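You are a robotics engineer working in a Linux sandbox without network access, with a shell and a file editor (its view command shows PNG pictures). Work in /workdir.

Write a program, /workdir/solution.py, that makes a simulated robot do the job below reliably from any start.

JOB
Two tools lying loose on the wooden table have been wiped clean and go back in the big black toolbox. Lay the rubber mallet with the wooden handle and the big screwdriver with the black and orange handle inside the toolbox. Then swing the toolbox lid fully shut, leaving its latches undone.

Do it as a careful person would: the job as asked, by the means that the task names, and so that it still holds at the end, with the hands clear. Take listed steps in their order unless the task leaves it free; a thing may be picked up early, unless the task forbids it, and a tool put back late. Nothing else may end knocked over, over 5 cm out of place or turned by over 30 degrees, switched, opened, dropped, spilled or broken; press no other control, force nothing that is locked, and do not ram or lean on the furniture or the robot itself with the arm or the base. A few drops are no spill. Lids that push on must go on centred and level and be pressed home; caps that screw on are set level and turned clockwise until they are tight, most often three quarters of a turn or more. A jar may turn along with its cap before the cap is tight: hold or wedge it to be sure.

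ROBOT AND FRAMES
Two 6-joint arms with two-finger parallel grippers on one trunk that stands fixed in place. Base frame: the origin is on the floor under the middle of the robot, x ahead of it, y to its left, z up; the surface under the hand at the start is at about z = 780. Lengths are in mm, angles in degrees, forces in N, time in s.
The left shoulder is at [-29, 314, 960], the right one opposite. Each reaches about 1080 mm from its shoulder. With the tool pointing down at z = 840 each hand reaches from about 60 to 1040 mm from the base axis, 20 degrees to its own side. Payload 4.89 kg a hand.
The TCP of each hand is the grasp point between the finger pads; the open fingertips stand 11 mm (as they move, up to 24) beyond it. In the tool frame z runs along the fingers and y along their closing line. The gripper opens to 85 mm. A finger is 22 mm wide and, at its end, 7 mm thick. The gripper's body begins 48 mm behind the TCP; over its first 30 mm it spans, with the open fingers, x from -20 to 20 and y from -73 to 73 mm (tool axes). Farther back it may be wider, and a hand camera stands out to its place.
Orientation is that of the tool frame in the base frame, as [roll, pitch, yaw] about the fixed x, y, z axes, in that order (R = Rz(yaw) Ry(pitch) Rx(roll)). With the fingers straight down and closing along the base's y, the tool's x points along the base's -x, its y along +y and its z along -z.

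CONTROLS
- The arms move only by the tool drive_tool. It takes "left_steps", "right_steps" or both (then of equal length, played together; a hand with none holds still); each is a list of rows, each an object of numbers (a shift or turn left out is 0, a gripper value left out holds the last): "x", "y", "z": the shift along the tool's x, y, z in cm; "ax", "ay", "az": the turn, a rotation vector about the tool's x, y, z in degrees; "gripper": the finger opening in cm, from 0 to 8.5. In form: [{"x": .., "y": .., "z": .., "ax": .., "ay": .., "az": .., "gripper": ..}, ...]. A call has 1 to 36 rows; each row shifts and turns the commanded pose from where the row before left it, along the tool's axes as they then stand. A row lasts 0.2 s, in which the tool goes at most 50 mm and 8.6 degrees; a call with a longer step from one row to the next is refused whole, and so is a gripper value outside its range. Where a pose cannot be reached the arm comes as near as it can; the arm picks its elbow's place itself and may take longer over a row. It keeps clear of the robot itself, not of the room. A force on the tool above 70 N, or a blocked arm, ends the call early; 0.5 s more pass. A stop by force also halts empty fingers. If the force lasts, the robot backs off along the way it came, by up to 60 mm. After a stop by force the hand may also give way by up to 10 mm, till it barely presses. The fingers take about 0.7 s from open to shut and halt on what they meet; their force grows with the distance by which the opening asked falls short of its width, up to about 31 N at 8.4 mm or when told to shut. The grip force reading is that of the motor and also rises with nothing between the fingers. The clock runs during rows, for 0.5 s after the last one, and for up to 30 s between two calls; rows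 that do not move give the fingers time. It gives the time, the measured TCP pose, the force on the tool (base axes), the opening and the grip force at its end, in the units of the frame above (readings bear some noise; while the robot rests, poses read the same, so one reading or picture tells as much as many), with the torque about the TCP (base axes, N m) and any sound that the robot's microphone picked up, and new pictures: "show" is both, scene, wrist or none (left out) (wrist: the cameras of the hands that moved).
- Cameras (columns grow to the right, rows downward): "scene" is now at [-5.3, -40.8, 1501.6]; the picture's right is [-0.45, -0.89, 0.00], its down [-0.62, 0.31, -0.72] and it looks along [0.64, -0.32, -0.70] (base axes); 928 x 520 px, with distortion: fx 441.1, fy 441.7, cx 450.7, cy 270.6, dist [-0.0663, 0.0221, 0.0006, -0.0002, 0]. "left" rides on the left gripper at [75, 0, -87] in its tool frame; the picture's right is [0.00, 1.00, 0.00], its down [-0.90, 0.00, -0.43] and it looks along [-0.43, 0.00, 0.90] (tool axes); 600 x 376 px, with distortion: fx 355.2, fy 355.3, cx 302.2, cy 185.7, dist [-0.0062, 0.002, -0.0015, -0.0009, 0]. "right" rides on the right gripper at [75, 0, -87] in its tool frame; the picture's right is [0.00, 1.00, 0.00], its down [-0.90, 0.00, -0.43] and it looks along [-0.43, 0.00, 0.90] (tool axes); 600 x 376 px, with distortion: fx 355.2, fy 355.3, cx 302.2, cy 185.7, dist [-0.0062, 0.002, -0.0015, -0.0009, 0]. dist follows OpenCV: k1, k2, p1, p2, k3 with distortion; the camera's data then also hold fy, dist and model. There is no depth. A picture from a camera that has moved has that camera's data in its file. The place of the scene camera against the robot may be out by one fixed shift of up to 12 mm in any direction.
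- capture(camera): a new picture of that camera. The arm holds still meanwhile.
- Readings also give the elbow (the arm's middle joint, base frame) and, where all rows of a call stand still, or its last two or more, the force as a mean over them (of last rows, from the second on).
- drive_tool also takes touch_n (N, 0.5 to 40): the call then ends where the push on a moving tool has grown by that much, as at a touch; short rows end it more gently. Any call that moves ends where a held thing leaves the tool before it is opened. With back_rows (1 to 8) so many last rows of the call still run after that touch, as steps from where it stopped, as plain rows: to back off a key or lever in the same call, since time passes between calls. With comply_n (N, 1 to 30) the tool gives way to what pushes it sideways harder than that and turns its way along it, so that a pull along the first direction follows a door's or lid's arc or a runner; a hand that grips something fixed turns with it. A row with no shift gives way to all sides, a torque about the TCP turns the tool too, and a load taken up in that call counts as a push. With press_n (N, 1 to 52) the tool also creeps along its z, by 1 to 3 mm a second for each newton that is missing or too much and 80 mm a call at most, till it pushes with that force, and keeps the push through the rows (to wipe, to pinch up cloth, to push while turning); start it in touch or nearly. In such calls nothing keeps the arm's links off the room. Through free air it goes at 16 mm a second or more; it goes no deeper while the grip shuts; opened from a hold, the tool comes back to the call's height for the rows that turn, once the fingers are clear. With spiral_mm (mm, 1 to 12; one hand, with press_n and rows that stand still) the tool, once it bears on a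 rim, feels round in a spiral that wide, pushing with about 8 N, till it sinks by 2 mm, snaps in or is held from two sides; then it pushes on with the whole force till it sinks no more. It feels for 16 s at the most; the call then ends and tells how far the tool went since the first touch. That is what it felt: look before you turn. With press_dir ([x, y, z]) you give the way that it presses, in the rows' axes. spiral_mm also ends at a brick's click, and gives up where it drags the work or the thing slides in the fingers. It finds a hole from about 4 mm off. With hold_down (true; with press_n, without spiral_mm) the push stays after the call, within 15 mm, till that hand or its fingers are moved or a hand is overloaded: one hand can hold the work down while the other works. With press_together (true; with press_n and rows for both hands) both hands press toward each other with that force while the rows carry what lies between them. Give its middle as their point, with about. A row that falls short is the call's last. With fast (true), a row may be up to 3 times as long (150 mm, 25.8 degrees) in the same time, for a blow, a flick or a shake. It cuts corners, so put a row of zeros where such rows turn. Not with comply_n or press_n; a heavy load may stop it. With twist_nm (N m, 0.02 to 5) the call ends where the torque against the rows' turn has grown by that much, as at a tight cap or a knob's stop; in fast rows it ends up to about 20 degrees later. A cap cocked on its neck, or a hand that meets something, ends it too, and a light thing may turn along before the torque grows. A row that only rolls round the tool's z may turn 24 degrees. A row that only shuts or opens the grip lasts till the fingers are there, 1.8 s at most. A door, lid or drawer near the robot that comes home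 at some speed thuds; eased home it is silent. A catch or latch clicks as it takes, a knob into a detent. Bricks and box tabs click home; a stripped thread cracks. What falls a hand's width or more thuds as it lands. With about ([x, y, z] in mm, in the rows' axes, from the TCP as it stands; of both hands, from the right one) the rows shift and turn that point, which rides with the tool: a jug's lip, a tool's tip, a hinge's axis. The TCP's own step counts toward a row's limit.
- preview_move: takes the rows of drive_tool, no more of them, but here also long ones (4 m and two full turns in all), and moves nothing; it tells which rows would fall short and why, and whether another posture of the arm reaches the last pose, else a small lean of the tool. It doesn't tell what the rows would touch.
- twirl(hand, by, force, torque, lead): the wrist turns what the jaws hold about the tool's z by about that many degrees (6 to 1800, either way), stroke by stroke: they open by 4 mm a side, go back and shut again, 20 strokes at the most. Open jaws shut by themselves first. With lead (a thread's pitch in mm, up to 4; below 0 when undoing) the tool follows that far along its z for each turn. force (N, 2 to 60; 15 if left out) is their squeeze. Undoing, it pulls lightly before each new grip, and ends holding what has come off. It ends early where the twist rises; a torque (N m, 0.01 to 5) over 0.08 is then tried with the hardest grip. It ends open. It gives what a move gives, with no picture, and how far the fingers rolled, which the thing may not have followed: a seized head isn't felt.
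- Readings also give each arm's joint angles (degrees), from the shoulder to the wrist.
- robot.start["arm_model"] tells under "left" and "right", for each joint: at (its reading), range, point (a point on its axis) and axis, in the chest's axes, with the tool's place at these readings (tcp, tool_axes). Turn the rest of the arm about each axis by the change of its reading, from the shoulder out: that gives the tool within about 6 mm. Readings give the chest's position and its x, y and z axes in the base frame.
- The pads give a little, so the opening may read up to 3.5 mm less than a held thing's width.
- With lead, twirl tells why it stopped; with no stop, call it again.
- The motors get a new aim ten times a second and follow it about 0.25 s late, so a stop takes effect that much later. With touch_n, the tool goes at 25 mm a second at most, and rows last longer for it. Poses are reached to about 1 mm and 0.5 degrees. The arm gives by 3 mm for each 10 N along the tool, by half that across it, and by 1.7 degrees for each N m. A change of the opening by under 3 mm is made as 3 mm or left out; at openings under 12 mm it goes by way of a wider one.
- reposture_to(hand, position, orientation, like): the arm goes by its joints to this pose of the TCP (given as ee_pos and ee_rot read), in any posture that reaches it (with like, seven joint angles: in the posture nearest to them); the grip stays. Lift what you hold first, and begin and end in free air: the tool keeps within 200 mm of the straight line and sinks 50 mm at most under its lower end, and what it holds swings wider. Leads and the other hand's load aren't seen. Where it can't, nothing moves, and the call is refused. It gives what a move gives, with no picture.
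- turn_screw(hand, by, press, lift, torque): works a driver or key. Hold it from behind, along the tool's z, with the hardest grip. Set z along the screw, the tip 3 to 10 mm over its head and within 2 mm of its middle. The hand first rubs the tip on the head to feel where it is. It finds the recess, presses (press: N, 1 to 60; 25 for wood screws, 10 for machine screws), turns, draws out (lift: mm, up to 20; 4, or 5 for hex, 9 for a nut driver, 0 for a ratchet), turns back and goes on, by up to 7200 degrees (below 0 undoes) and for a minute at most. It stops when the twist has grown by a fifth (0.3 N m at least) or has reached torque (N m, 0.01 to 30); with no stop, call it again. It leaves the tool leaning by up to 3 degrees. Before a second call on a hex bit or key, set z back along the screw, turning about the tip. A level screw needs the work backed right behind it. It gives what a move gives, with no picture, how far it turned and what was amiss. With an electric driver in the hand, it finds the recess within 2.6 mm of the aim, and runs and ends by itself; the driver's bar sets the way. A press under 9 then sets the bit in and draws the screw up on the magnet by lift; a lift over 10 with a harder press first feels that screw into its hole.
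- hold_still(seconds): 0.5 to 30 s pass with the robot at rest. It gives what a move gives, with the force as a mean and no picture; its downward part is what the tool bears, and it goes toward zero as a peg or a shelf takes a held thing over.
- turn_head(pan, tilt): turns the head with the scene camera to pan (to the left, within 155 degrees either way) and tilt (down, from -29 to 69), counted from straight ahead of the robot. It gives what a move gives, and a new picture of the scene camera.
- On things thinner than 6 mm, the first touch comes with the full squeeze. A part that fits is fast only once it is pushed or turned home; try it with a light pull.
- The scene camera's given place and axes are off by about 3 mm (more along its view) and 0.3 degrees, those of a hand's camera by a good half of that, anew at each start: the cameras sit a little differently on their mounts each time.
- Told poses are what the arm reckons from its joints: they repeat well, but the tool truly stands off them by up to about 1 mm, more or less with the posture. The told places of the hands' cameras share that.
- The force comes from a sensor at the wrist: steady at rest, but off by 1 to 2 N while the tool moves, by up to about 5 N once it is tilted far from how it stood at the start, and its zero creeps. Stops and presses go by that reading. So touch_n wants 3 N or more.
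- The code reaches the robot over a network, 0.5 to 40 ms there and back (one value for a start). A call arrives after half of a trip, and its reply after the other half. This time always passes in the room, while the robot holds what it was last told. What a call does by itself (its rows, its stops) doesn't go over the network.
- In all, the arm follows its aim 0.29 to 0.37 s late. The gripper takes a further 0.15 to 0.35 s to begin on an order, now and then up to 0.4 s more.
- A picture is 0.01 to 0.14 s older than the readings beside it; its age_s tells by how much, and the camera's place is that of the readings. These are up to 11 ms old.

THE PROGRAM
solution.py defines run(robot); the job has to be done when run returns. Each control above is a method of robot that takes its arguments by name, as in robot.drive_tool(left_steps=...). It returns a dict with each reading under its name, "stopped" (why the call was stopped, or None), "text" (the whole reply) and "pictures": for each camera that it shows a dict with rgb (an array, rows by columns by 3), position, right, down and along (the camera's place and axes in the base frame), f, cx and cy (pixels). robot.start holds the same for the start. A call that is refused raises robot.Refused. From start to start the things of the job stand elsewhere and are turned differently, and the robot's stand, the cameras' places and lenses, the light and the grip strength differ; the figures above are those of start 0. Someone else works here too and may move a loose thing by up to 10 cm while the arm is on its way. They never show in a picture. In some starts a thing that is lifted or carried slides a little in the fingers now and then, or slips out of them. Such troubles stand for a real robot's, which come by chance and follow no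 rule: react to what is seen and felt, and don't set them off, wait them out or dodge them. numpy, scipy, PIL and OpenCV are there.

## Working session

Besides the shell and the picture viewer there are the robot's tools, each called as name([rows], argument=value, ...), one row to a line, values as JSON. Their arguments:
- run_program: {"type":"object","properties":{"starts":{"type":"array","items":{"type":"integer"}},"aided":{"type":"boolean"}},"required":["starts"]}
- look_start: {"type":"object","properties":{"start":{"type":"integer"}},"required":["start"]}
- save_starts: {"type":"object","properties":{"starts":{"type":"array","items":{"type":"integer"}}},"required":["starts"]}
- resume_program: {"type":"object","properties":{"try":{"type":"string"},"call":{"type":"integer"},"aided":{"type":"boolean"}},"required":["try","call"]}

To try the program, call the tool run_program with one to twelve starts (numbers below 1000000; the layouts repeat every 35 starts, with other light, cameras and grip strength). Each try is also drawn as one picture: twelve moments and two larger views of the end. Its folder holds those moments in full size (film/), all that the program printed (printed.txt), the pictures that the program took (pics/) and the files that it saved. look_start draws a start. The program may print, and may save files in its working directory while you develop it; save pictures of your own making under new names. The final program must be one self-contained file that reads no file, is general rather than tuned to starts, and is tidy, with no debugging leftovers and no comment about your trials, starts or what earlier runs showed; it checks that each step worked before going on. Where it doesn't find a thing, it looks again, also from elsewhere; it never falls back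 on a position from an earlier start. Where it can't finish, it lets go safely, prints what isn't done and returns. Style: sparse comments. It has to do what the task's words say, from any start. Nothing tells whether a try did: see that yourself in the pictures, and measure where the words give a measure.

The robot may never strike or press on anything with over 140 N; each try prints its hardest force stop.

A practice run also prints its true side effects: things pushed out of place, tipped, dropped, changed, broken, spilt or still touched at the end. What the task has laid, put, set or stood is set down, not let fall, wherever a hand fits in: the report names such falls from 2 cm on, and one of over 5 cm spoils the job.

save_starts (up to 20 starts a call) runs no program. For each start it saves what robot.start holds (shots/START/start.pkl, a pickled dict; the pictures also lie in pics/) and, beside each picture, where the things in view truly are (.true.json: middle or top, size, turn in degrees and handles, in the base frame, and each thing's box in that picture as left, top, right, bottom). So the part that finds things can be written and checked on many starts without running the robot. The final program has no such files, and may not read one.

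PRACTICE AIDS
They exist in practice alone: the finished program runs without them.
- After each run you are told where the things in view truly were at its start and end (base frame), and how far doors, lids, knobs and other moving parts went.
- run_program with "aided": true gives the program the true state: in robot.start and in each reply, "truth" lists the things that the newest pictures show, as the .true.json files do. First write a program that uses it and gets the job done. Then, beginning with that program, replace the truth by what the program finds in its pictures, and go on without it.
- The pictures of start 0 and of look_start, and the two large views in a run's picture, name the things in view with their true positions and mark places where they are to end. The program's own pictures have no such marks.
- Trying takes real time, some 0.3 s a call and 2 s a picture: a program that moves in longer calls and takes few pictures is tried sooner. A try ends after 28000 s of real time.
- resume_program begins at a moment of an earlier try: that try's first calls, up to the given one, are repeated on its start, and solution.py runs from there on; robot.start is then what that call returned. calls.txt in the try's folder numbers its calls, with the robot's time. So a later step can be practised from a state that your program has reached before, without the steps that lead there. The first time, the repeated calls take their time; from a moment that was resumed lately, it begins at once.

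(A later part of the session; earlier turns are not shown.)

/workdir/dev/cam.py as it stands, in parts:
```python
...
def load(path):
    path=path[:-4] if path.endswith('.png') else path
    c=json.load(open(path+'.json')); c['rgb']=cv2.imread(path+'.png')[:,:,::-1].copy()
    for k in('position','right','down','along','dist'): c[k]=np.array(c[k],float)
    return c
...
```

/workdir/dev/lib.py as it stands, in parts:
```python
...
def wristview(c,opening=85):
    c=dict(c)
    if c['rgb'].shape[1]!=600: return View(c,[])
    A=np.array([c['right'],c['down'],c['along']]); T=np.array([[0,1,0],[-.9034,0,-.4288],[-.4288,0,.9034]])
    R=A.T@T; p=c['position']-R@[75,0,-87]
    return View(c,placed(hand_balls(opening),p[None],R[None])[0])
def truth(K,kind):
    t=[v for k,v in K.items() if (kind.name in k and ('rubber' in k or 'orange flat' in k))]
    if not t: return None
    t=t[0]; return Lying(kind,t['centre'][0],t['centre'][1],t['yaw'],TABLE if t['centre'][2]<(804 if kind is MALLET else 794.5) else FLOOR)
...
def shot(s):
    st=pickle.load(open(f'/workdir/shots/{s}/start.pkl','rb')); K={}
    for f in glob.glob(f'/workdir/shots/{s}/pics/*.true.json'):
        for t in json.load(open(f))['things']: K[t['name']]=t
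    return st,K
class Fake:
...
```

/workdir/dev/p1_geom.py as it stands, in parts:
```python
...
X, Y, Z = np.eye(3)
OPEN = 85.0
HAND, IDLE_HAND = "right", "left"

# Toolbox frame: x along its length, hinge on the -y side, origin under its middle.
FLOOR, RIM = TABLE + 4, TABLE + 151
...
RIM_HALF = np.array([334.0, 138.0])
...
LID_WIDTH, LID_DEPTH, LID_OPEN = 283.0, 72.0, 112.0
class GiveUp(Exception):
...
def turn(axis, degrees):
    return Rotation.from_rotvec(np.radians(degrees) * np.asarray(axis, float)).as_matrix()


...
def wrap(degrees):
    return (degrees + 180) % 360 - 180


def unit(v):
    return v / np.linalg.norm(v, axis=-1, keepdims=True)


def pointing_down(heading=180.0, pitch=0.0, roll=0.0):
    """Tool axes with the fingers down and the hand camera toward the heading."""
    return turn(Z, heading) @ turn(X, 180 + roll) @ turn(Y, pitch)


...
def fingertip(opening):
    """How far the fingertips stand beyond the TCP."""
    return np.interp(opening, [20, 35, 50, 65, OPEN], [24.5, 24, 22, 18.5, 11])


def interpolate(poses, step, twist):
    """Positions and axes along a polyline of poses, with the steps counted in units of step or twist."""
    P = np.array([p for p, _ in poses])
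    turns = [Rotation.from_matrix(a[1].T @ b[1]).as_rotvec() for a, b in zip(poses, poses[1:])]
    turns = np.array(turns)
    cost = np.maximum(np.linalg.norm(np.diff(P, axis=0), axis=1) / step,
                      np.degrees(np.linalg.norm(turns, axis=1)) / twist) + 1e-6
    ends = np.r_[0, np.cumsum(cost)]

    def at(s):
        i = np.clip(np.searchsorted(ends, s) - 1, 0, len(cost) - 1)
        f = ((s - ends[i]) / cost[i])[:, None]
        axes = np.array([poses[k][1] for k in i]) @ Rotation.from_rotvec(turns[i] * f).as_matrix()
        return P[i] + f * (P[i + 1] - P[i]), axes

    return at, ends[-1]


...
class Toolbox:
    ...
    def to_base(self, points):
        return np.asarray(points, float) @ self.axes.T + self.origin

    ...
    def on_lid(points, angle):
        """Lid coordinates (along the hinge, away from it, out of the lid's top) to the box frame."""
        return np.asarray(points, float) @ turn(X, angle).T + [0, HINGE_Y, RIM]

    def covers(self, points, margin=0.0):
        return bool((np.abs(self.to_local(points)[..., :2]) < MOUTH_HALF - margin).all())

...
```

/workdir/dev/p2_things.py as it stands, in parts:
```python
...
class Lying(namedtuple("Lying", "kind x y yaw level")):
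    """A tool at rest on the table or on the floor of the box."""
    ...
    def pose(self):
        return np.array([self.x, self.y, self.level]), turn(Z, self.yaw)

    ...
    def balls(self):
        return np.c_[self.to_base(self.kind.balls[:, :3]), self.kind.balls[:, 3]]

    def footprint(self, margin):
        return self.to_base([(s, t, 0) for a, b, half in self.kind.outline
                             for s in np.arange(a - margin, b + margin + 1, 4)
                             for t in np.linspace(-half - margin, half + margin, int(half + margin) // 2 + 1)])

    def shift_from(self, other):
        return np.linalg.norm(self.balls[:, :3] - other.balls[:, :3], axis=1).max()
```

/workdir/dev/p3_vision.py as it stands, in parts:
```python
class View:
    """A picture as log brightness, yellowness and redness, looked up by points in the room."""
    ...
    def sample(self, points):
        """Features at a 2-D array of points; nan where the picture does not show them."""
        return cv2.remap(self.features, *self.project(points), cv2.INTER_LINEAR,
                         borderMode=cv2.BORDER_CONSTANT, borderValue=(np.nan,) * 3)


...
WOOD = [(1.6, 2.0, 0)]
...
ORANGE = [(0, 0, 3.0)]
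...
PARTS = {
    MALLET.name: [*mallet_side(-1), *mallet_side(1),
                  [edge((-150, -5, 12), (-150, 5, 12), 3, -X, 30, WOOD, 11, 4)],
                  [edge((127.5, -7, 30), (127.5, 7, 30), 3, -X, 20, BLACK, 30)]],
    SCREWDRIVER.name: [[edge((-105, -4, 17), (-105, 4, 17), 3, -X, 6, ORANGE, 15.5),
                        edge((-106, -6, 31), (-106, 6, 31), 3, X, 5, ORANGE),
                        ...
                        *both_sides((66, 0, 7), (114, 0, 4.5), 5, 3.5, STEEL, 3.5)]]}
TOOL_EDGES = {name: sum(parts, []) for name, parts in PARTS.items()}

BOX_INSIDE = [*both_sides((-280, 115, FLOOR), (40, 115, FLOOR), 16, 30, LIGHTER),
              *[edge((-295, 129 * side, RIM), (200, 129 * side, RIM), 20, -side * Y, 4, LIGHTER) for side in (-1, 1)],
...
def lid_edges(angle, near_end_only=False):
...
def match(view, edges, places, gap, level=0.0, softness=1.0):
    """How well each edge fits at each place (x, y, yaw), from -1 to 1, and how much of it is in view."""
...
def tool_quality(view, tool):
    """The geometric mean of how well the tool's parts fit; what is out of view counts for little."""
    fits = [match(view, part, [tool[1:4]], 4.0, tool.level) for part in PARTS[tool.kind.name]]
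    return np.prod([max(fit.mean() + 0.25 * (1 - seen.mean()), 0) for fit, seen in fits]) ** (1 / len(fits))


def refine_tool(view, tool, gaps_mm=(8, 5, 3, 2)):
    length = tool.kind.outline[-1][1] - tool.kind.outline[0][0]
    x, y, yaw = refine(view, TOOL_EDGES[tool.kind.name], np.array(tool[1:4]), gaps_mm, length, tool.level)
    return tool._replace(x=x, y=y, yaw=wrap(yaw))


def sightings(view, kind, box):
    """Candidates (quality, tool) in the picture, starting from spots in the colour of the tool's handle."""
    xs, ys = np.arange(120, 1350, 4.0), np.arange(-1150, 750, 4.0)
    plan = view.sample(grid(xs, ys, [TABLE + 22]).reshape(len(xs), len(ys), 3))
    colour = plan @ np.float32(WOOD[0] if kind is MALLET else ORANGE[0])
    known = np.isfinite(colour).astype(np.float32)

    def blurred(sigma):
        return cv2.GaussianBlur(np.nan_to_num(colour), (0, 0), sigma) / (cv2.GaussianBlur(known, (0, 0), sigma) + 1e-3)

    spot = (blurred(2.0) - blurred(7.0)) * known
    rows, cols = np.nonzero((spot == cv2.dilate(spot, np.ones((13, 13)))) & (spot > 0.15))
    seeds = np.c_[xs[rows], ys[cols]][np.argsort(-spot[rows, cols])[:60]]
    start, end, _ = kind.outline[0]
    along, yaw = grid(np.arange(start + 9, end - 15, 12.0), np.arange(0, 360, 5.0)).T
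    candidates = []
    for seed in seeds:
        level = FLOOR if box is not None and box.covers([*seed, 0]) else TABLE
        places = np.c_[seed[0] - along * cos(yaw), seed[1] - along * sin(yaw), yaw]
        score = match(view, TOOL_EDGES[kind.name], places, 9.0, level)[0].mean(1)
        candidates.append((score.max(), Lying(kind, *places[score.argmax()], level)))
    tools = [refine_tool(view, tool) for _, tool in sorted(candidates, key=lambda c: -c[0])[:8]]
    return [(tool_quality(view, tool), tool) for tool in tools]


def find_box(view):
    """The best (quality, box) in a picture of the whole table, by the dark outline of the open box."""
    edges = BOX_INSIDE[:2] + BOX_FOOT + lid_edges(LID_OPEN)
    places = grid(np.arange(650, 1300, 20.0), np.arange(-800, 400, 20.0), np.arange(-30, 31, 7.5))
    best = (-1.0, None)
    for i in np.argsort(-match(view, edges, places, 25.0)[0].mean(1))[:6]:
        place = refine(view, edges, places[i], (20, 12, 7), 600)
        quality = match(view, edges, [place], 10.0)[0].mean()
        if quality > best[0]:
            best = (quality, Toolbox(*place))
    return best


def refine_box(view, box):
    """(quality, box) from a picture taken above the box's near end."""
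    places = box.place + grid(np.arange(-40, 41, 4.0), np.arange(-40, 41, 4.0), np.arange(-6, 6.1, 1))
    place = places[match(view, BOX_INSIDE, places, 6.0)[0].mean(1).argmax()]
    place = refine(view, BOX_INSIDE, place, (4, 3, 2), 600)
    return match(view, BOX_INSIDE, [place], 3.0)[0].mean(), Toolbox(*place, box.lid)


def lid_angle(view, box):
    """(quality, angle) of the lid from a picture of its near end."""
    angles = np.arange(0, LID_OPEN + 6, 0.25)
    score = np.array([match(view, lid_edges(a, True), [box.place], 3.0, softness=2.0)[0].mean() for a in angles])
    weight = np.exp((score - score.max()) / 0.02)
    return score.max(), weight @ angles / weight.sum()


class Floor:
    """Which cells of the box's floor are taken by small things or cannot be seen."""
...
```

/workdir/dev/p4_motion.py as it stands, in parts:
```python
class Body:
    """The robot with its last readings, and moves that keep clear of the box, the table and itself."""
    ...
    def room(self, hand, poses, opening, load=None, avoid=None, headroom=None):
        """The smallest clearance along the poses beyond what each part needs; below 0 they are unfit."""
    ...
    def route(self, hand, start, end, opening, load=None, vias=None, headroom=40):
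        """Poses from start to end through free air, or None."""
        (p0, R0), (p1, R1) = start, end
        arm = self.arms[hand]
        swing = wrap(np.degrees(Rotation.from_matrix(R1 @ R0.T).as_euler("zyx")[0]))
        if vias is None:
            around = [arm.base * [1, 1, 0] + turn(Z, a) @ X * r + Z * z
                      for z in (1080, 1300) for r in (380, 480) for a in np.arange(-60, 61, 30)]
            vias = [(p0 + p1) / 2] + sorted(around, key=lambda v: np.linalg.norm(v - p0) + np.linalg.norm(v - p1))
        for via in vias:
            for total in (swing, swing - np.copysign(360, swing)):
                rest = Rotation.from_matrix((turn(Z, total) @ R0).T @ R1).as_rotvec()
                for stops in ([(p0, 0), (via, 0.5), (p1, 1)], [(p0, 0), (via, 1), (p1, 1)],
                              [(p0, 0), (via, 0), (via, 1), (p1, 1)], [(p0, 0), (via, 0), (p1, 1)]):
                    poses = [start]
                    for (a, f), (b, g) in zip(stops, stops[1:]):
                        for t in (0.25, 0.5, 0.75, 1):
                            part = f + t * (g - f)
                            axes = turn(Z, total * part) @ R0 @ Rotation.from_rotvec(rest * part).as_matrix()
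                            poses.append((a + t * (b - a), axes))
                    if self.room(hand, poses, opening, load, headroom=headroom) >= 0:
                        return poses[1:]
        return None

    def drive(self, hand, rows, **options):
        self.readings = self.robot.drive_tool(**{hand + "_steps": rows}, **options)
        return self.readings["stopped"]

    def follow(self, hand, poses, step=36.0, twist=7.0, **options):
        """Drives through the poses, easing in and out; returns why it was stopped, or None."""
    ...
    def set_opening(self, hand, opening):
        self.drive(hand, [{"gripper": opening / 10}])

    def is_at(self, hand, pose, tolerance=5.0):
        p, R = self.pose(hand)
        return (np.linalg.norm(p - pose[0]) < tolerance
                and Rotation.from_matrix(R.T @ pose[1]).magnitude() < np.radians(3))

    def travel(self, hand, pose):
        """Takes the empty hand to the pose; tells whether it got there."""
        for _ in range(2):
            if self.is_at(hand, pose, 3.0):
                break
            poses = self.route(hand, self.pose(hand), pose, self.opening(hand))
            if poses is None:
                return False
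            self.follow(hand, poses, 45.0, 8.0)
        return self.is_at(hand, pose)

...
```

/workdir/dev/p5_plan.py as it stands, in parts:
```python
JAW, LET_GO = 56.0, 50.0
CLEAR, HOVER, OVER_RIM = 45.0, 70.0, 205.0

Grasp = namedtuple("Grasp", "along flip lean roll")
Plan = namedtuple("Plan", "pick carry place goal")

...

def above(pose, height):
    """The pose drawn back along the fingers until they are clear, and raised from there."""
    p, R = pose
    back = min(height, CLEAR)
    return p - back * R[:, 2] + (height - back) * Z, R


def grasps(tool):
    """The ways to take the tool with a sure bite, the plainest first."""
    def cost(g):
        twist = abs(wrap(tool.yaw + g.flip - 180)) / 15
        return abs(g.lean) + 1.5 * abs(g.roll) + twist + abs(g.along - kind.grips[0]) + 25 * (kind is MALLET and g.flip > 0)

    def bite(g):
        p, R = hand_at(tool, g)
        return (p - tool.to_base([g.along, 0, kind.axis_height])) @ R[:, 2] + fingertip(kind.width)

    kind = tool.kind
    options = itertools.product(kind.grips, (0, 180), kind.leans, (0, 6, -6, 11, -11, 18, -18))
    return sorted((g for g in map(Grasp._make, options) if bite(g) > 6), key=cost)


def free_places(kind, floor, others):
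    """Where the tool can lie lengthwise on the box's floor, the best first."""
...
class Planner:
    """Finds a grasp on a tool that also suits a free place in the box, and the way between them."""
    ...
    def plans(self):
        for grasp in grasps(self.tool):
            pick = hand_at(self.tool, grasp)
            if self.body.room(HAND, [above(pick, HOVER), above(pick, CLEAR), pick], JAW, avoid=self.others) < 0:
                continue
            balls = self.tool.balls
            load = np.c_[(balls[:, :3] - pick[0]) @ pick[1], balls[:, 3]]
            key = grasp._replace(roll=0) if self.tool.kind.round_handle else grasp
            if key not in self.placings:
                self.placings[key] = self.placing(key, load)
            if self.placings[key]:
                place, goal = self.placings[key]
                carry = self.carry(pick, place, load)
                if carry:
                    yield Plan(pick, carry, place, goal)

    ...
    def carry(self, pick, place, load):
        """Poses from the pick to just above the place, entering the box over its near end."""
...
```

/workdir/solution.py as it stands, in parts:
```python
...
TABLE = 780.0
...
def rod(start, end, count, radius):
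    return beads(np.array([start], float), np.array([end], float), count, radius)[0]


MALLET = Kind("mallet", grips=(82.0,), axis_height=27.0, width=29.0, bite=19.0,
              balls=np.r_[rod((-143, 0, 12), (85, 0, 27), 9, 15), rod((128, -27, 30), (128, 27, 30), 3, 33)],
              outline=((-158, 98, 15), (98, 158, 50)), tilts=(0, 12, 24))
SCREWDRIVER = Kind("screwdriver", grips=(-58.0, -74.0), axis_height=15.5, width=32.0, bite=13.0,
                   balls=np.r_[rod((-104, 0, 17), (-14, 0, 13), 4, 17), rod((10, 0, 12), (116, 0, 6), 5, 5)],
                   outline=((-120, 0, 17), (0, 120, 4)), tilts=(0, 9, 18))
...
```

```bash
cd /workdir && cat > dev/t15.py <<'E'
exec(open('dev/lib.py').read())
np.set_printoptions(precision=2)
for kind in(MALLET,SCREWDRIVER):
  for h in('70','0'):
    for f in sorted(glob.glob(f'runs/00[47]*/p*_{kind.name}{h}.pkl')):
        c,K,_=pickle.load(open(f,'rb')); v=wristview(c,56); T=truth(K,kind)
        f0=glob.glob(os.path.dirname(f)+f'/p*_{kind.name}210.pkl')[0]; t=refine_tool(wristview(pickle.load(open(f0,'rb'))[0]),T)
        def sc(d):
            u=t._replace(**dict(zip('xy',t.to_base([d[0],d[1],0])[:2])),yaw=t.yaw+d[2])
            fit,seen=match(v,TOOL_EDGES[kind.name],[u[1:4]],5.,u.level); return fit.sum()/max(seen.sum(),1)
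        print(kind.name[0],h,f[9:17],'%.2f'%sc((0,0,0)),'q %.2f'%tool_quality(v,t),'small',np.array([sc(d) for d in((3,0,0),(-3,0,0),(0,2,0),(0,-2,0))]),'moved',np.array([sc(d) for d in((12,0,0),(-12,0,0),(30,0,0),(-30,0,0),(-38,0,0),(38,0,0),(80,0,0),(-80,0,0),(0,10,0),(0,-10,0),(0,30,0))]))
E
python3 dev/t15.py
```

```text
m 70 start0/p 0.86 q 0.65 small [0.84 0.85 0.87 0.86] moved [0.35 0.26 0.28 0.41 0.38 0.53 0.64 0.15 0.54 0.52 0.31]
m 70 start1/p 0.86 q 0.63 small [0.82 0.85 0.85 0.86] moved [0.36 0.25 0.3  0.4  0.38 0.47 0.65 0.12 0.54 0.55 0.29]
m 70 start11/ 0.77 q 0.57 small [0.77 0.8  0.76 0.78] moved [ 0.36  0.41  0.15  0.45  0.38  0.4   0.54 -0.2   0.5   0.4   0.31]
m 70 start13/ 0.87 q 0.64 small [0.84 0.86 0.87 0.84] moved [0.61 0.43 0.38 0.33 0.17 0.42 0.62 0.13 0.44 0.51 0.1 ]
m 70 start2/p 0.82 q 0.62 small [0.82 0.85 0.83 0.8 ] moved [ 0.42  0.43  0.19  0.48  0.41  0.46  0.63 -0.03  0.48  0.43  0.27]
m 70 start3/p 0.76 q 0.59 small [0.76 0.74 0.73 0.78] moved [0.38 0.15 0.38 0.38 0.36 0.52 0.65 0.21 0.4  0.48 0.28]
m 70 start4/p 0.87 q 0.65 small [0.85 0.86 0.86 0.86] moved [0.4  0.29 0.35 0.42 0.37 0.52 0.66 0.16 0.61 0.51 0.3 ]
m 70 start6/p 0.87 q 0.64 small [0.82 0.86 0.87 0.87] moved [0.5  0.49 0.43 0.38 0.32 0.37 0.65 0.15 0.58 0.45 0.22]
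m 70 start9/p 0.85 q 0.63 small [0.82 0.85 0.84 0.85] moved [0.29 0.24 0.32 0.43 0.39 0.46 0.63 0.13 0.56 0.55 0.28]
m 0 start0/p 0.65 q 0.39 small [0.47 0.48 0.56 0.61] moved [ 0.02 -0.03  0.1   0.27  0.37  0.28 -0.08 -0.09  0.63  0.63  0.56]
m 0 start1/p 0.52 q 0.42 small [0.41 0.67 0.4  0.5 ] moved [-0.13 -0.02 -0.    0.24  0.32  0.3  -0.15 -0.07  0.43  0.43  0.46]
m 0 start11/ 0.76 q 0.49 small [0.47 0.85 0.65 0.77] moved [ 0.26  0.27  0.02  0.3   0.09  0.46  0.41 -0.26  0.21  0.26  0.31]
m 0 start13/ 0.87 q 0.49 small [0.62 0.9  0.82 0.83] moved [0.02 0.5  0.21 0.25 0.07 0.43 0.33 0.12 0.38 0.34 0.38]
m 0 start2/p 0.80 q 0.43 small [0.39 0.83 0.68 0.75] moved [ 0.26  0.23 -0.08  0.46  0.38  0.43  0.4  -0.05  0.38  0.3   0.41]
m 0 start3/p 0.45 q 0.42 small [0.34 0.56 0.42 0.46] moved [ 0.15 -0.08  0.3   0.29  0.34  0.42  0.31  0.12  0.21  0.41  0.36]
m 0 start4/p 0.58 q 0.33 small [0.39 0.62 0.5  0.58] moved [ 0.09 -0.06  0.12  0.27  0.49  0.33  0.14 -0.15  0.41  0.47  0.57]
m 0 start6/p 0.78 q 0.43 small [0.77 0.78 0.78 0.78] moved [ 0.15  0.37  0.13  0.34  0.22  0.07  0.07 -0.13  0.4   0.54  0.46]
m 0 start9/p 0.59 q 0.37 small [0.45 0.64 0.55 0.69] moved [-0.11  0.    0.06  0.37  0.5   0.28 -0.03 -0.05  0.63  0.66  0.51]
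s 70 start0/p 0.78 q 0.69 small [0.78 0.78 0.82 0.81] moved [ 0.08  0.19  0.36  0.47  0.38  0.22  0.06  0.05  0.19  0.14 -0.08]
s 70 start1/p 0.79 q 0.72 small [0.77 0.79 0.81 0.81] moved [ 0.09  0.2   0.38  0.48  0.36  0.22  0.02  0.14  0.14  0.2  -0.01]
s 70 start13/ 0.79 q 0.69 small [0.79 0.77 0.83 0.81] moved [ 0.09  0.13  0.33  0.42  0.28  0.23  0.07 -0.09  0.16  0.2  -0.08]
s 70 start3/p 0.29 q 0.34 small [0.26 0.38 0.34 0.34] moved [-0.04  0.18 -0.15  0.18  0.11 -0.16 -0.2   0.12  0.21  0.27  0.07]
s 70 start4/p 0.36 q 0.40 small [0.29 0.41 0.38 0.43] moved [-0.03  0.2  -0.12  0.16  0.16 -0.13 -0.2   0.14  0.25  0.26  0.04]
s 70 start6/p 0.76 q 0.67 small [0.75 0.76 0.77 0.8 ] moved [ 0.05  0.15  0.31  0.39  0.32  0.22 -0.   -0.02  0.18  0.08 -0.06]
s 70 start9/p 0.78 q 0.68 small [0.75 0.78 0.75 0.81] moved [ 0.06  0.2   0.36  0.45  0.27  0.23 -0.01  0.02  0.15  0.15 -0.09]
s 0 start0/p 0.70 q 0.48 small [0.7  0.66 0.75 0.78] moved [-0.18 -0.15  0.16  0.38  0.02  0.12  0.24 -0.06  0.29  0.23 -0.19]
s 0 start1/p 0.73 q 0.50 small [0.7  0.73 0.8  0.73] moved [-0.23 -0.12  0.27  0.42  0.13  0.14  0.27  0.01  0.23  0.32 -0.1 ]
s 0 start13/ 0.68 q 0.45 small [0.72 0.66 0.76 0.74] moved [-0.22 -0.27  0.18  0.31 -0.14  0.13  0.24 -0.29  0.29  0.28 -0.18]
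s 0 start3/p 0.26 q 0.00 small [0.2  0.38 0.44 0.39] moved [-0.11  0.25 -0.14  0.03  0.31 -0.06 -0.24  0.14  0.24  0.27  0.2 ]
s 0 start4/p 0.30 q 0.12 small [0.24 0.41 0.28 0.5 ] moved [-0.11  0.3  -0.11  0.06  0.38 -0.08 -0.23  0.22  0.25  0.23  0.06]
s 0 start6/p 0.69 q 0.46 small [0.71 0.68 0.71 0.77] moved [-0.25 -0.21  0.27  0.3  -0.01  0.15  0.23 -0.33  0.32  0.25 -0.15]
s 0 start9/p 0.69 q 0.47 small [0.69 0.68 0.74 0.73] moved [-0.24 -0.12  0.23  0.32  0.03  0.14  0.28 -0.33  0.29  0.33 -0.19]
```

```bash
cd /workdir && cat > dev/t16.py <<'E'
exec(open('dev/lib.py').read())
np.set_printoptions(precision=2)
def skin(kind):
    P=Lying(kind,0,0,0,0).footprint(6)
    d=((P[:,None,:2]-kind.balls[:,:2])**2).sum(-1); 
    h=kind.balls[:,2]+np.sqrt(np.maximum(kind.balls[:,3]**2-d,0))
    P[:,2]=h[np.arange(len(P)),(d-kind.balls[:,3]**2).argmin(1)]
    return P
def like(v0,v1,t,u):
    P=skin(t.kind); w=np.float32(WOOD[0] if t.kind is MALLET else ORANGE[0])
    a=(v0.sample(t.to_base(P)[None])@w)[0]; b=(v1.sample(u.to_base(P)[None])@w)[0]; ok=np.isfinite(a+b)
    return np.corrcoef(a[ok],b[ok])[0,1] if ok.sum()>20 else 0
for kind in(MALLET,SCREWDRIVER):
  for h in('70','0'):
    for f in sorted(glob.glob(f'runs/00[47]*/p*_{kind.name}{h}.pkl')):
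        c,K,_=pickle.load(open(f,'rb')); v=wristview(c,56); T=truth(K,kind)
        f0=glob.glob(os.path.dirname(f)+f'/p*_{kind.name}210.pkl')[0]; v0=wristview(pickle.load(open(f0,'rb'))[0]); t=refine_tool(v0,T)
        def sc(d): return like(v0,v,t,t._replace(**dict(zip('xy',t.to_base([d[0],d[1],0])[:2])),yaw=t.yaw+d[2]))
        print(kind.name[0],h,f[9:17],'%.2f'%sc((0,0,0)),'small',np.array([sc(d) for d in((3,0,0),(-3,0,0),(0,2,0),(0,-2,0))]),'moved',np.array([sc(d) for d in((12,0,0),(-12,0,0),(30,0,0),(-30,0,0),(-38,0,0),(38,0,0),(80,0,0),(-80,0,0),(0,10,0),(0,-10,0),(0,30,0))]))
E
python3 dev/t16.py
```

```text
m 70 start0/p 0.91 small [0.88 0.84 0.9  0.89] moved [0.71 0.62 0.67 0.51 0.41 0.64 0.56 0.18 0.75 0.73 0.57]
m 70 start1/p 0.93 small [0.87 0.88 0.92 0.9 ] moved [0.68 0.66 0.59 0.55 0.47 0.54 0.36 0.23 0.76 0.71 0.59]
m 70 start11/ 0.92 small [0.88 0.87 0.88 0.89] moved [0.69 0.56 0.51 0.28 0.21 0.44 0.38 0.07 0.62 0.51 0.48]
m 70 start13/ 0.94 small [0.9  0.89 0.89 0.93] moved [0.73 0.69 0.57 0.48 0.42 0.51 0.27 0.32 0.58 0.65 0.13]
m 70 start2/p 0.90 small [0.87 0.85 0.88 0.82] moved [0.68 0.55 0.5  0.22 0.16 0.42 0.39 0.   0.58 0.56 0.37]
m 70 start3/p 0.91 small [0.86 0.82 0.88 0.87] moved [0.63 0.51 0.58 0.53 0.5  0.55 0.55 0.42 0.5  0.48 0.28]
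m 70 start4/p 0.95 small [0.89 0.9  0.95 0.92] moved [0.68 0.68 0.6  0.6  0.54 0.55 0.47 0.4  0.74 0.67 0.53]
m 70 start6/p 0.93 small [0.88 0.9  0.92 0.89] moved [0.71 0.74 0.55 0.57 0.51 0.5  0.53 0.42 0.75 0.61 0.58]
m 70 start9/p 0.93 small [0.88 0.88 0.91 0.89] moved [0.67 0.67 0.59 0.57 0.47 0.55 0.39 0.24 0.75 0.7  0.59]
m 0 start0/p 0.62 small [0.58 0.56 0.63 0.62] moved [0.45 0.31 0.41 0.24 0.02 0.47 0.25 0.05 0.52 0.56 0.37]
m 0 start1/p 0.61 small [0.53 0.61 0.62 0.61] moved [0.42 0.37 0.28 0.3  0.1  0.3  0.05 0.02 0.53 0.46 0.39]
m 0 start11/ 0.76 small [0.69 0.69 0.73 0.76] moved [0.55 0.21 0.3  0.08 0.04 0.26 0.37 0.33 0.43 0.5  0.29]
m 0 start13/ 0.72 small [0.63 0.73 0.71 0.71] moved [0.57 0.63 0.55 0.43 0.33 0.49 0.2  0.22 0.53 0.54 0.3 ]
m 0 start2/p 0.79 small [0.72 0.74 0.77 0.76] moved [0.55 0.26 0.36 0.13 0.04 0.31 0.35 0.3  0.51 0.52 0.26]
m 0 start3/p 0.70 small [0.58 0.63 0.67 0.66] moved [0.4  0.28 0.29 0.41 0.23 0.31 0.38 0.19 0.41 0.28 0.15]
m 0 start4/p 0.71 small [0.67 0.68 0.72 0.69] moved [0.48 0.42 0.42 0.44 0.26 0.46 0.2  0.17 0.59 0.42 0.37]
m 0 start6/p 0.69 small [0.59 0.7  0.7  0.67] moved [0.41 0.53 0.19 0.3  0.12 0.14 0.17 0.12 0.6  0.43 0.51]
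m 0 start9/p 0.63 small [0.57 0.6  0.64 0.62] moved [0.37 0.39 0.29 0.34 0.13 0.33 0.08 0.02 0.57 0.46 0.43]
s 70 start0/p 0.97 small [0.9  0.83 0.91 0.87] moved [ 0.29  0.16  0.39  0.39  0.25  0.39 -0.12 -0.14  0.28  0.26  0.03]
s 70 start1/p 0.95 small [0.84 0.83 0.87 0.9 ] moved [ 0.16  0.1   0.41  0.25  0.18  0.31 -0.25 -0.28  0.3   0.27 -0.  ]
s 70 start13/ 0.97 small [0.88 0.82 0.9  0.9 ] moved [ 0.21  0.1   0.37  0.32  0.23  0.31 -0.13 -0.18  0.28  0.3  -0.01]
s 70 start3/p 0.91 small [0.68 0.8  0.76 0.86] moved [ 0.14  0.28  0.14  0.05  0.18  0.23 -0.28 -0.13  0.06  0.11  0.1 ]
s 70 start4/p 0.92 small [0.69 0.82 0.79 0.83] moved [ 0.18  0.29  0.22  0.04  0.15  0.33 -0.27 -0.18  0.11  0.17  0.01]
s 70 start6/p 0.96 small [0.83 0.85 0.9  0.88] moved [ 0.19  0.16  0.32  0.3   0.18  0.3  -0.25 -0.18  0.27  0.28  0.  ]
s 70 start9/p 0.95 small [0.77 0.88 0.88 0.87] moved [ 0.16  0.21  0.42  0.35  0.27  0.31 -0.26 -0.17  0.27  0.25 -0.06]
s 0 start0/p 0.91 small [0.84 0.75 0.9  0.82] moved [ 0.19  0.08  0.32  0.44  0.17  0.39  0.03 -0.21  0.24  0.2  -0.02]
s 0 start1/p 0.92 small [0.75 0.81 0.84 0.89] moved [ 0.05  0.04  0.38  0.44  0.15  0.29 -0.18 -0.32  0.26  0.27  0.04]
s 0 start13/ 0.93 small [0.82 0.77 0.86 0.89] moved [ 0.15  0.02  0.33  0.45  0.17  0.31 -0.09 -0.23  0.24  0.28 -0.01]
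s 0 start3/p 0.87 small [0.71 0.86 0.73 0.88] moved [ 0.05  0.4   0.07 -0.05  0.15  0.24 -0.22 -0.34 -0.05 -0.02  0.06]
s 0 start4/p 0.91 small [0.75 0.92 0.74 0.84] moved [ 0.05  0.45  0.15 -0.04  0.12  0.36 -0.19 -0.33 -0.02  0.11  0.01]
s 0 start6/p 0.92 small [0.74 0.8  0.91 0.82] moved [ 0.07  0.07  0.37  0.43  0.17  0.31 -0.31 -0.22  0.27  0.22 -0.02]
s 0 start9/p 0.87 small [0.59 0.83 0.85 0.84] moved [ 0.04  0.15  0.36  0.47  0.28  0.24 -0.36 -0.19  0.23  0.21 -0.07]
```

```bash
cd /workdir && cat > dev/t17.py <<'E'
exec(open('dev/lib.py').read())
np.set_printoptions(precision=2)
for f in sorted(glob.glob('runs/00[47]*/p*_lid*.pkl')):
    c,K,_=pickle.load(open(f,'rb')); v=wristview(c); box=Toolbox(*K['toolbox'].get('top',K['toolbox'].get('centre'))[:2],0)
    print(f[5:],np.array(lid_angle(v,box)),np.array([match(v,lid_edges(a,True),[box.place],3.,softness=2.)[0].mean() for a in(0,5,20,60,80,100,112)]))
for s in range(20):
    st,K=shot(s); b=Body(Fake(st)); out=[]
    for h,p in(('left',[330,450,1300.]),('right',[290,-400,1345.])):
        z=b.pose(h)[0][2]; r=b.route(h,b.pose(h),(np.array(p),pointing_down()),85,headroom=min(z,p[2])-TABLE-40); out.append((b.pose(h)[0].round(),r is not None and len(r)))
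        b.readings=dict(b.readings); b.readings[h+'_ee_pos']=p; b.readings[h+'_ee_rot']=[180,0,180]
    print(s,out)
E
python3 dev/t17.py
```

```text
004_start0/p16_lidfar.pkl [  0.61 112.07] [ 0.    0.    0.    0.01 -0.01  0.04  0.61]
004_start0/p17_lidnear.pkl [  0.66 111.8 ] [0.   0.   0.   0.   0.   0.08 0.66]
004_start0/p18_lid8.pkl [0.2  2.54] [ 0.18 -0.02  0.03  0.    0.    0.    0.  ]
004_start0/p19_lid3.pkl [0.2  2.01] [ 0.15 -0.06 -0.03  0.    0.    0.    0.  ]
004_start0/p20_lid0.pkl [0.23 1.15] [ 0.21  0.06 -0.02  0.    0.    0.    0.  ]
004_start0/p21_lidshut.pkl [ 0.18 12.53] [-0.09  0.14 -0.14  0.    0.    0.    0.  ]
007_start1/p14_lidfar.pkl [  0.63 112.21] [ 0.    0.    0.    0.01 -0.01  0.03  0.63]
007_start1/p15_lidshut.pkl [ 0.17 14.57] [-0.14  0.09 -0.04  0.    0.    0.    0.  ]
007_start13/p14_lidfar.pkl [  0.62 111.54] [ 0.    0.    0.    0.01 -0.    0.07  0.59]
007_start13/p15_lidshut.pkl [ 0.17 12.47] [-0.13  0.12 -0.15  0.    0.    0.    0.  ]
007_start3/p14_lidfar.pkl [  0.6  112.34] [ 0.    0.    0.    0.01 -0.01  0.03  0.6 ]
007_start3/p15_lidshut.pkl [ 0.16 11.75] [-0.15  0.14 -0.16  0.    0.    0.    0.  ]
007_start4/p14_lidfar.pkl [  0.56 112.47] [0.   0.   0.   0.   0.   0.02 0.55]
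007_start4/p15_lidshut.pkl [ 0.16 10.84] [-0.13  0.11 -0.09  0.    0.    0.    0.  ]
007_start6/p14_lidfar.pkl [  0.61 112.33] [ 0.    0.    0.    0.01 -0.01  0.03  0.6 ]
007_start6/p15_lidshut.pkl [ 0.15 13.7 ] [-0.1   0.11 -0.03  0.    0.    0.    0.  ]
007_start9/p14_lidfar.pkl [  0.59 112.55] [ 0.    0.    0.    0.02 -0.01  0.05  0.5 ]
007_start9/p15_lidshut.pkl [ 0.15 14.28] [-0.07  0.13  0.08  0.    0.    0.    0.  ]
0 [(array([ 387.,  -29., 1350.]), 8), (array([ 266., -393., 1345.]), False)]
1 [(array([ 388.,  -12., 1338.]), 8), (array([ 323., -348., 1346.]), False)]
2 [(array([ 388.,  -17., 1300.]), 8), (array([ 287., -378., 1388.]), False)]
3 [(array([ 387.,   22., 1300.]), 8), (array([ 368., -487., 1300.]), 8)]
4 [(array([ 384.,  -50., 1299.]), 8), (array([ 304., -471., 1334.]), False)]
5 [(array([ 387.,  -24., 1343.]), 8), (array([ 353., -435., 1321.]), 8)]
6 [(array([ 381.,  -72., 1300.]), 8), (array([ 316., -354., 1348.]), False)]
7 [(array([ 386.,  -41., 1330.]), 8), (array([ 326., -344., 1332.]), False)]
8 [(array([ 386.,  -39., 1325.]), 8), (array([ 360., -429., 1325.]), 8)]
9 [(array([ 382.,  -61., 1343.]), 8), (array([ 163., -676., 1300.]), 8)]
10 [(array([ 382.,  -68., 1300.]), 8), (array([ 348., -439., 1321.]), 8)]
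11 [(array([ 384.,  -56., 1300.]), 8), (array([ 272., -388., 1367.]), False)]
12 [(array([ 388.,   -5., 1300.]), 8), (array([ 386., -406., 1300.]), 8)]
13 [(array([ 387.,  -10., 1326.]), 8), (array([ 382., -411., 1300.]), 8)]
14 [(array([ 385.,  -50., 1300.]), 8), (array([ 346., -441., 1299.]), 8)]
15 [(array([ 383.,  -65., 1301.]), 8), (array([ 376., -416., 1300.]), 8)]
16 [(array([ 388.,  -16., 1300.]), 8), (array([ 330., -453., 1332.]), False)]
17 [(array([ 388.,  -10., 1301.]), 8), (array([ 325., -346., 1371.]), False)]
18 [(array([ 388.,    3., 1300.]), 8), (array([ 322., -349., 1337.]), False)]
19 [(array([ 385.,  -48., 1301.]), 8), (array([ 262., -395., 1366.]), False)]
```

```bash
cd /workdir && python3 - <<'E'
s=open('dev/p3_vision.py').read()
a=s.index('def find_box')
s=s[:a]+'''def likeness(before, now, tool):
    """How well the colours on and round the tool's top agree between two pictures, up to 1."""
    kind = tool.kind
    skin = Lying(kind, 0, 0, 0, 0).footprint(6)
    within = kind.balls[:, 3] ** 2 - ((skin[:, None, :2] - kind.balls[:, :2]) ** 2).sum(-1)
    skin[:, 2] = kind.balls[within.argmax(1), 2] + np.sqrt(np.maximum(within.max(1), 0))
    a, b = (view.sample(tool.to_base(skin)[None])[0] @ HANDLE_COLOUR[kind.name] for view in (before, now))
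    shown = np.isfinite(a + b)
    return np.corrcoef(a[shown], b[shown])[0, 1] if shown.sum() > 20 else 0.0


'''+s[a:]
s=s.replace("TOOL_EDGES = {name: sum(parts, []) for name, parts in PARTS.items()}\n","TOOL_EDGES = {name: sum(parts, []) for name, parts in PARTS.items()}\nHANDLE_COLOUR = {MALLET.name: np.float32(WOOD[0]), SCREWDRIVER.name: np.float32(ORANGE[0])}\n")
s=s.replace("colour = plan @ np.float32(WOOD[0] if kind is MALLET else ORANGE[0])","colour = plan @ HANDLE_COLOUR[kind.name]")
s=s.replace("level = FLOOR if box is not None and box.covers([*seed, 0]) else TABLE","level = FLOOR if box.covers([*seed, 0]) else TABLE")
s=s.replace('''    return [(tool_quality(view, tool), tool) for tool in tools]''','''    return sorted(((tool_quality(view, tool), tool) for tool in tools), key=lambda c: -c[0])''')
s=s.replace('"""Candidates (quality, tool) in the picture, starting from spots in the colour of the tool\'s handle."""','"""Candidates (quality, tool), the best first, grown from spots in the colour of the tool\'s handle."""')
s=s.replace("angles = np.arange(0, LID_OPEN + 6, 0.25)","angles = np.arange(60, LID_OPEN + 6, 0.25)")
open('dev/p3_vision.py','w').write(s)

s=open('dev/p5_plan.py').read()
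a=s.index('def above'); b=s.index('def grasps')
ab=s[a:b]; s=s[:a]+s[b:]
s=s.replace("CLEAR, HOVER, OVER_RIM = 45.0, 70.0, 205.0","HOVER, OVER_RIM = 70.0, 205.0").replace('"pick carry place goal"','"grasp pick carry place goal"').replace("Plan(pick, carry","Plan(grasp, pick, carry")
open('dev/p5_plan.py','w').write(s)
s=open('dev/p1_geom.py').read()
s=s.replace("def interpolate(",ab+"def interpolate(").replace("OPEN = 85.0\n","OPEN = 85.0\nCLEAR = 45.0\n")
open('dev/p1_geom.py','w').write(s)

s=open('dev/p4_motion.py').read()
a=s.index('    def travel')
s=s[:a]+'''    def retrace(self, hand, poses):
        """Goes back to the first of the poses from wherever along them the hand has stopped."""
        p, R = self.pose(hand)
        misses = []
        for leg in zip(poses, poses[1:]):
            at, length = interpolate(leg, 5, 2)
            P, axes = at(np.linspace(0, length, int(length) + 2))
            misses.append((np.linalg.norm(P - p, axis=1) + 100 * np.linalg.norm(axes - R, axis=(1, 2))).min())
        return self.follow(hand, poses[int(np.argmin(misses))::-1], step=15)

    def rise(self, hand):
        """Draws the hand up and out from between things, as far as there is room."""
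        pose, opening = self.pose(hand), self.opening(hand)
        need = min(0, self.room(hand, [pose, pose], opening) - 3)
        for height in (200, 120, 70, CLEAR):
            way = [above(pose, CLEAR), above(pose, height)]
            if self.room(hand, [pose] + way, opening) >= need:
                return self.follow(hand, way, step=22)

    def travel(self, hand, pose, headroom=40):
        """Takes the empty hand to the pose; tells whether it got there."""
        if self.room(hand, [pose, pose], self.opening(hand), headroom=headroom) < 0:
            return False
        for _ in range(3):
            if self.is_at(hand, pose, 3.0):
                break
            poses = self.route(hand, self.pose(hand), pose, self.opening(hand), headroom=headroom)
            if poses is None or self.follow(hand, poses, 45.0, 8.0):
                self.rise(hand)
        return self.is_at(hand, pose)


HEAD_MAST = rod((-70, 0, 900), (-50, 0, 1520), 8, 85)
'''
s=s.replace('''            vias = [(p0 + p1) / 2] + sorted(around, key=lambda v: np.linalg.norm(v - p0) + np.linalg.norm(v - p1))''',
'''            around += [p + Z * height for p in (p0, p1) for height in (80, 160, 280)]
            vias = [(p0 + p1) / 2] + sorted(around, key=lambda v: np.linalg.norm(v - p0) + np.linalg.norm(v - p1))''')
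open('dev/p4_motion.py','w').write(s)
E
cat > dev/p6_job.py <<'E'


REST = {HAND: (np.array([290.0, -400, 1345]), pointing_down()), IDLE_HAND: (np.array([330.0, 450, 1300]), pointing_down())}
LOOKOUTS = [(300, -120), (320, -720), (330, 150), (560, -130), (520, -850)]
HEAD_TURNS = [(-25, 47), (5, 52), (-55, 52), (35, 45)]


def astride(box, angle, depth, slack=6.0):
    """The open hand with the near end of the lid between its fingers, the lower one slack away from it."""
    rim = box.to_base(box.on_lid([-RIM_HALF[0], 230, 0], angle))
    z = box.axes @ turn(Y, 22) @ X
    x = unit(np.cross(z, box.axes @ turn(X, angle) @ Z))
    y = np.cross(z, x)
    return rim - (OPEN / 2 - slack) * y + (depth - fingertip(OPEN)) * z, np.stack([x, y, z], 1)


def look_poses(tool):
    """Poses from which the hand camera sees the whole tool from close by."""
    headings = sorted(tool.yaw + np.array([0, 180]), key=lambda h: abs(wrap(h - 180)))
    if tool.kind is MALLET:
        headings = [tool.yaw, tool.yaw + 180]
    for height, pitch in ((245, 0), (320, 0), (245, 20), (245, -20), (420, 0)):
        for heading in [*headings, tool.yaw + 90, tool.yaw - 90]:
            ahead = turn(Z, heading) @ X * (100 - 6 * pitch + 0.4 * (height - 245))
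            yield np.array([tool.x, tool.y, TABLE + height]) + ahead, pointing_down(heading, pitch)


class Job:
    def __init__(self, robot):
        self.robot, self.body = robot, Body(robot)
        self.last_seen = {}
        self.floor = self.close_up = None

    def view(self, camera=HAND):
        own_balls = np.r_[self.body.balls(HAND), self.body.balls(IDLE_HAND)]
        return View(self.robot.capture(camera=camera)["pictures"][camera], own_balls)

    def head_view(self, pan, tilt):
        self.robot.turn_head(pan=pan, tilt=tilt)
        return self.view("scene")

    def open_hand(self):
        if self.body.opening(HAND) < OPEN - 3:
            self.body.set_opening(HAND, OPEN)

    def stand_back(self):
        headroom = 40 if self.body.box else 430
        for hand in (IDLE_HAND, HAND, IDLE_HAND):
            self.body.travel(hand, REST[hand], headroom)
        self.open_hand()

    def over_box(self):
        """A picture from above the box's near end, or None if the hand cannot get there."""
        box = self.body.box
        if self.body.travel(HAND, (box.to_base([-330, 0, RIM + 300]), pointing_down(180 + box.yaw))):
            self.open_hand()
            return self.view()
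        return None

    def measure_box(self):
        """Updates the box's place and its free floor; returns the picture, or None if it shows no open box."""
        view = self.over_box()
        if view is None:
            return None
        quality, box = refine_box(view, self.body.box)
        if quality < 0.7:
            return None
        self.body.box, self.floor = box, Floor(view, box)
        return view

    def find_box(self):
        """Finds the box from afar and measures it; returns the pictures taken from afar."""
        for pan, tilt in HEAD_TURNS:
            self.stand_back()
            views = [self.head_view(pan, tilt), self.view()]
            quality, box = find_box(views[0])
            if quality > 0.35:
                self.body.box = box
                if self.measure_box():
                    return views
        raise GiveUp("the open toolbox was not found")

    def look_in_box(self):
        view = self.measure_box()
        if view is None:
            self.find_box()
            view = self.view()
        return view

    def surveys(self):
        """Fresh pictures of the table, from one place after another."""
        self.stand_back()
        yield [self.view(), self.head_view(*HEAD_TURNS[0])]
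        yield [self.look_in_box()]
        for x, y in LOOKOUTS:
            if self.body.travel(HAND, (np.array([x, y, TABLE + 480]), pointing_down())):
                yield [self.view(), self.view("scene")]
        self.stand_back()
        for pan, tilt in HEAD_TURNS[1:]:
            yield [self.head_view(pan, tilt)]

    def guesses(self, views, kind):
        found = [s for view in views for s in sightings(view, kind, self.body.box) if s[0] > 0.5]
        return [tool for _, tool in sorted(found, key=lambda s: -s[0])]

    def inspect(self, tool):
        """The tool as a close look at the place shows it, or None."""
        for _ in range(3):
            if not any(self.body.travel(HAND, pose) for pose in look_poses(tool)):
                return None
            self.open_hand()
            self.close_up = self.view()
            quality, found = (sightings(self.close_up, tool.kind, self.body.box) or [(0, None)])[0]
            if quality < 0.42:
                return None
            if quality > 0.56 and found.shift_from(tool) < 45:
                return found
            tool = found
        return None

    def locate(self, kind):
        hint = self.last_seen.pop(kind.name, None)
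        tool = hint and self.inspect(hint)
        tried, surveys = [], self.surveys()
        while tool is None:
            views = next(surveys, None)
            if views is None:
                raise GiveUp(f"the {kind.name} was not found")
            for guess in self.guesses(views, kind):
                if tool is None and all(guess.shift_from(other) > 45 for other in tried):
                    tried.append(guess)
                    tool = self.inspect(guess)
        self.last_seen[kind.name] = tool
        return tool

    def take(self, tool, pose, watch):
        """Closes the fingers round the tool, unless it has gone from its place or something is in the way."""
        def in_place(least):
            return not watch or likeness(self.close_up, self.view(), tool) > least

        body = self.body
        body.set_opening(HAND, JAW)
        if not body.travel(HAND, above(pose, HOVER)) or not in_place(0.8):
            return False
        body.follow(HAND, [above(pose, CLEAR), pose], step=5, touch_n=8)
        if body.is_at(HAND, pose, 7) and in_place(0.55):
            body.set_opening(HAND, 0)
            if self.holds(tool.kind):
                return True
            body.set_opening(HAND, JAW)
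        body.follow(HAND, [above(pose, CLEAR), above(pose, HOVER)], step=15)
        return False

    def holds(self, kind):
        return abs(self.body.opening(HAND) - kind.width) < 8

    def set_down(self, kind, pose):
        """Lowers the held tool until it lies, and lets go; tells whether it was held to the end."""
        body = self.body
        body.follow(HAND, [above(pose, -10)], step=4, touch_n=8)
        p, R = body.pose(HAND)
        if self.holds(kind) and p[2] > pose[0][2] + 5:
            # It has sagged in the fingers and rests on one end: press it level.
            body.drive(HAND, [{}] * 12, press_n=14, press_dir=[float(v) for v in -R[2]])
        laid = self.holds(kind) or body.pose(HAND)[0][2] < pose[0][2] + 10
        body.set_opening(HAND, LET_GO)
        return laid and body.pose(HAND)[0][2] < pose[0][2] + 30

    def bring(self, kind, plan):
        """Carries the held tool to its place; if the way is blocked, puts it back where it lay."""
        body, laid = self.body, False
        stopped = body.follow(HAND, plan.carry[:1], step=15) or body.follow(HAND, plan.carry[1:-1], step=32)
        stopped = stopped or not self.holds(kind) or body.follow(HAND, plan.carry[-1:], step=18)
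        if not self.holds(kind):
            print(f"The {kind.name} slipped out of the fingers.")
            del self.last_seen[kind.name]
        elif stopped:
            body.retrace(HAND, plan.carry)
            self.set_down(kind, plan.pick)
        else:
            laid = self.set_down(kind, plan.place)
            self.last_seen[kind.name] = plan.goal
        body.rise(HAND)
        return laid

    def lies_in_box(self, view, kind):
        inside = [tool for tool in self.guesses([view], kind) if self.body.box.covers(tool.balls[:, :3])]
        if inside:
            self.last_seen[kind.name] = inside[0]
        return bool(inside)

    def stow(self, kind):
        before, failed, laid = None, [], False
        for _ in range(8):
            tool = self.locate(kind)
            inside = self.body.box.covers(tool.balls[:, :3])
            if inside and laid:
                return
            if before is None or tool.shift_from(before) > 6:
                failed = []
            others = [other.balls for name, other in self.last_seen.items() if name != kind.name]
            others = np.concatenate(others) if others else None
            plans = Planner(self.body, tool, free_places(kind, self.floor, others), others).plans()
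            plan = next(plans, None)
            if plan is None:
                if inside:
                    return
                raise GiveUp(f"the {kind.name} lies where the hand cannot take it")
            if len(failed) > 1:
                plan = next((p for p in plans if p.grasp[:3] not in failed), plan)
            before, laid = tool, False
            if self.take(tool, plan.pick, watch=not failed):
                laid = self.bring(kind, plan)
                if laid and self.lies_in_box(self.look_in_box(), kind):
                    return
            failed.append(plan.grasp[:3])
        raise GiveUp(f"the {kind.name} could not be laid down")

    def swing_lid(self, force):
        """Leads the lid down between the fingers and draws them out just short of shut."""
        body, box = self.body, self.body.box
        if not body.travel(HAND, astride(box, box.lid, -110)):
            return
        quality, angle = lid_angle(self.view(), box)
        if quality < 0.3:
            return
        box.lid = angle
        way_in = [astride(box, angle, depth) for depth in (-110, -25, 40)]
        arc = [astride(box, a, np.interp(a, [8, 70], [15, 40]), np.interp(a, [8, 70], [0, 6]))
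               for a in np.linspace(angle, 8, 27)]
        if (body.follow(HAND, way_in[:2]) or body.follow(HAND, way_in[2:], step=5, touch_n=6)
                or body.follow(HAND, arc, step=5, touch_n=force)):
            body.retrace(HAND, way_in + arc)
            return
        body.follow(HAND, [astride(box, a, depth, 0) for a, depth in ((5, 12), (3.6, 8), (2.7, 3), (2.7, -10))], step=2)
        p, R = body.pose(HAND)
        body.follow(HAND, [(p - 30 * box.axes[:, 0] + 130 * Z, R)])

    def lid_is_home(self):
        """Feels the height of the lid's top, pressing it lightly where it stands proud."""
        body, box = self.body, self.body.box
        box.lid = 0.0
        top = box.to_base([-265, 55, RIM + LID_DEPTH + fingertip(20)]), pointing_down(180 + box.yaw)
        body.set_opening(HAND, 20)
        home = False
        if body.travel(HAND, above(top, HOVER)):
            for force in (8, 25):
                if not home and body.follow(HAND, [above(top, -8)], step=4, touch_n=force):
                    home = abs(body.pose(HAND)[0][2] - top[0][2]) < 3.5
            body.rise(HAND)
        return home

    def shut_lid(self):
        for force in (20, 30, 40):
            self.swing_lid(force)
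            if self.measure_box() is None:
                if self.lid_is_home():
                    return
                break
        raise GiveUp("the lid did not go fully shut")

    def work(self, undone):
        views = self.find_box()
        for kind in TOOLS:
            for guess in self.guesses(views, kind)[:1]:
                self.last_seen[kind.name] = guess
        ...
E
```

```text
(no output)
```

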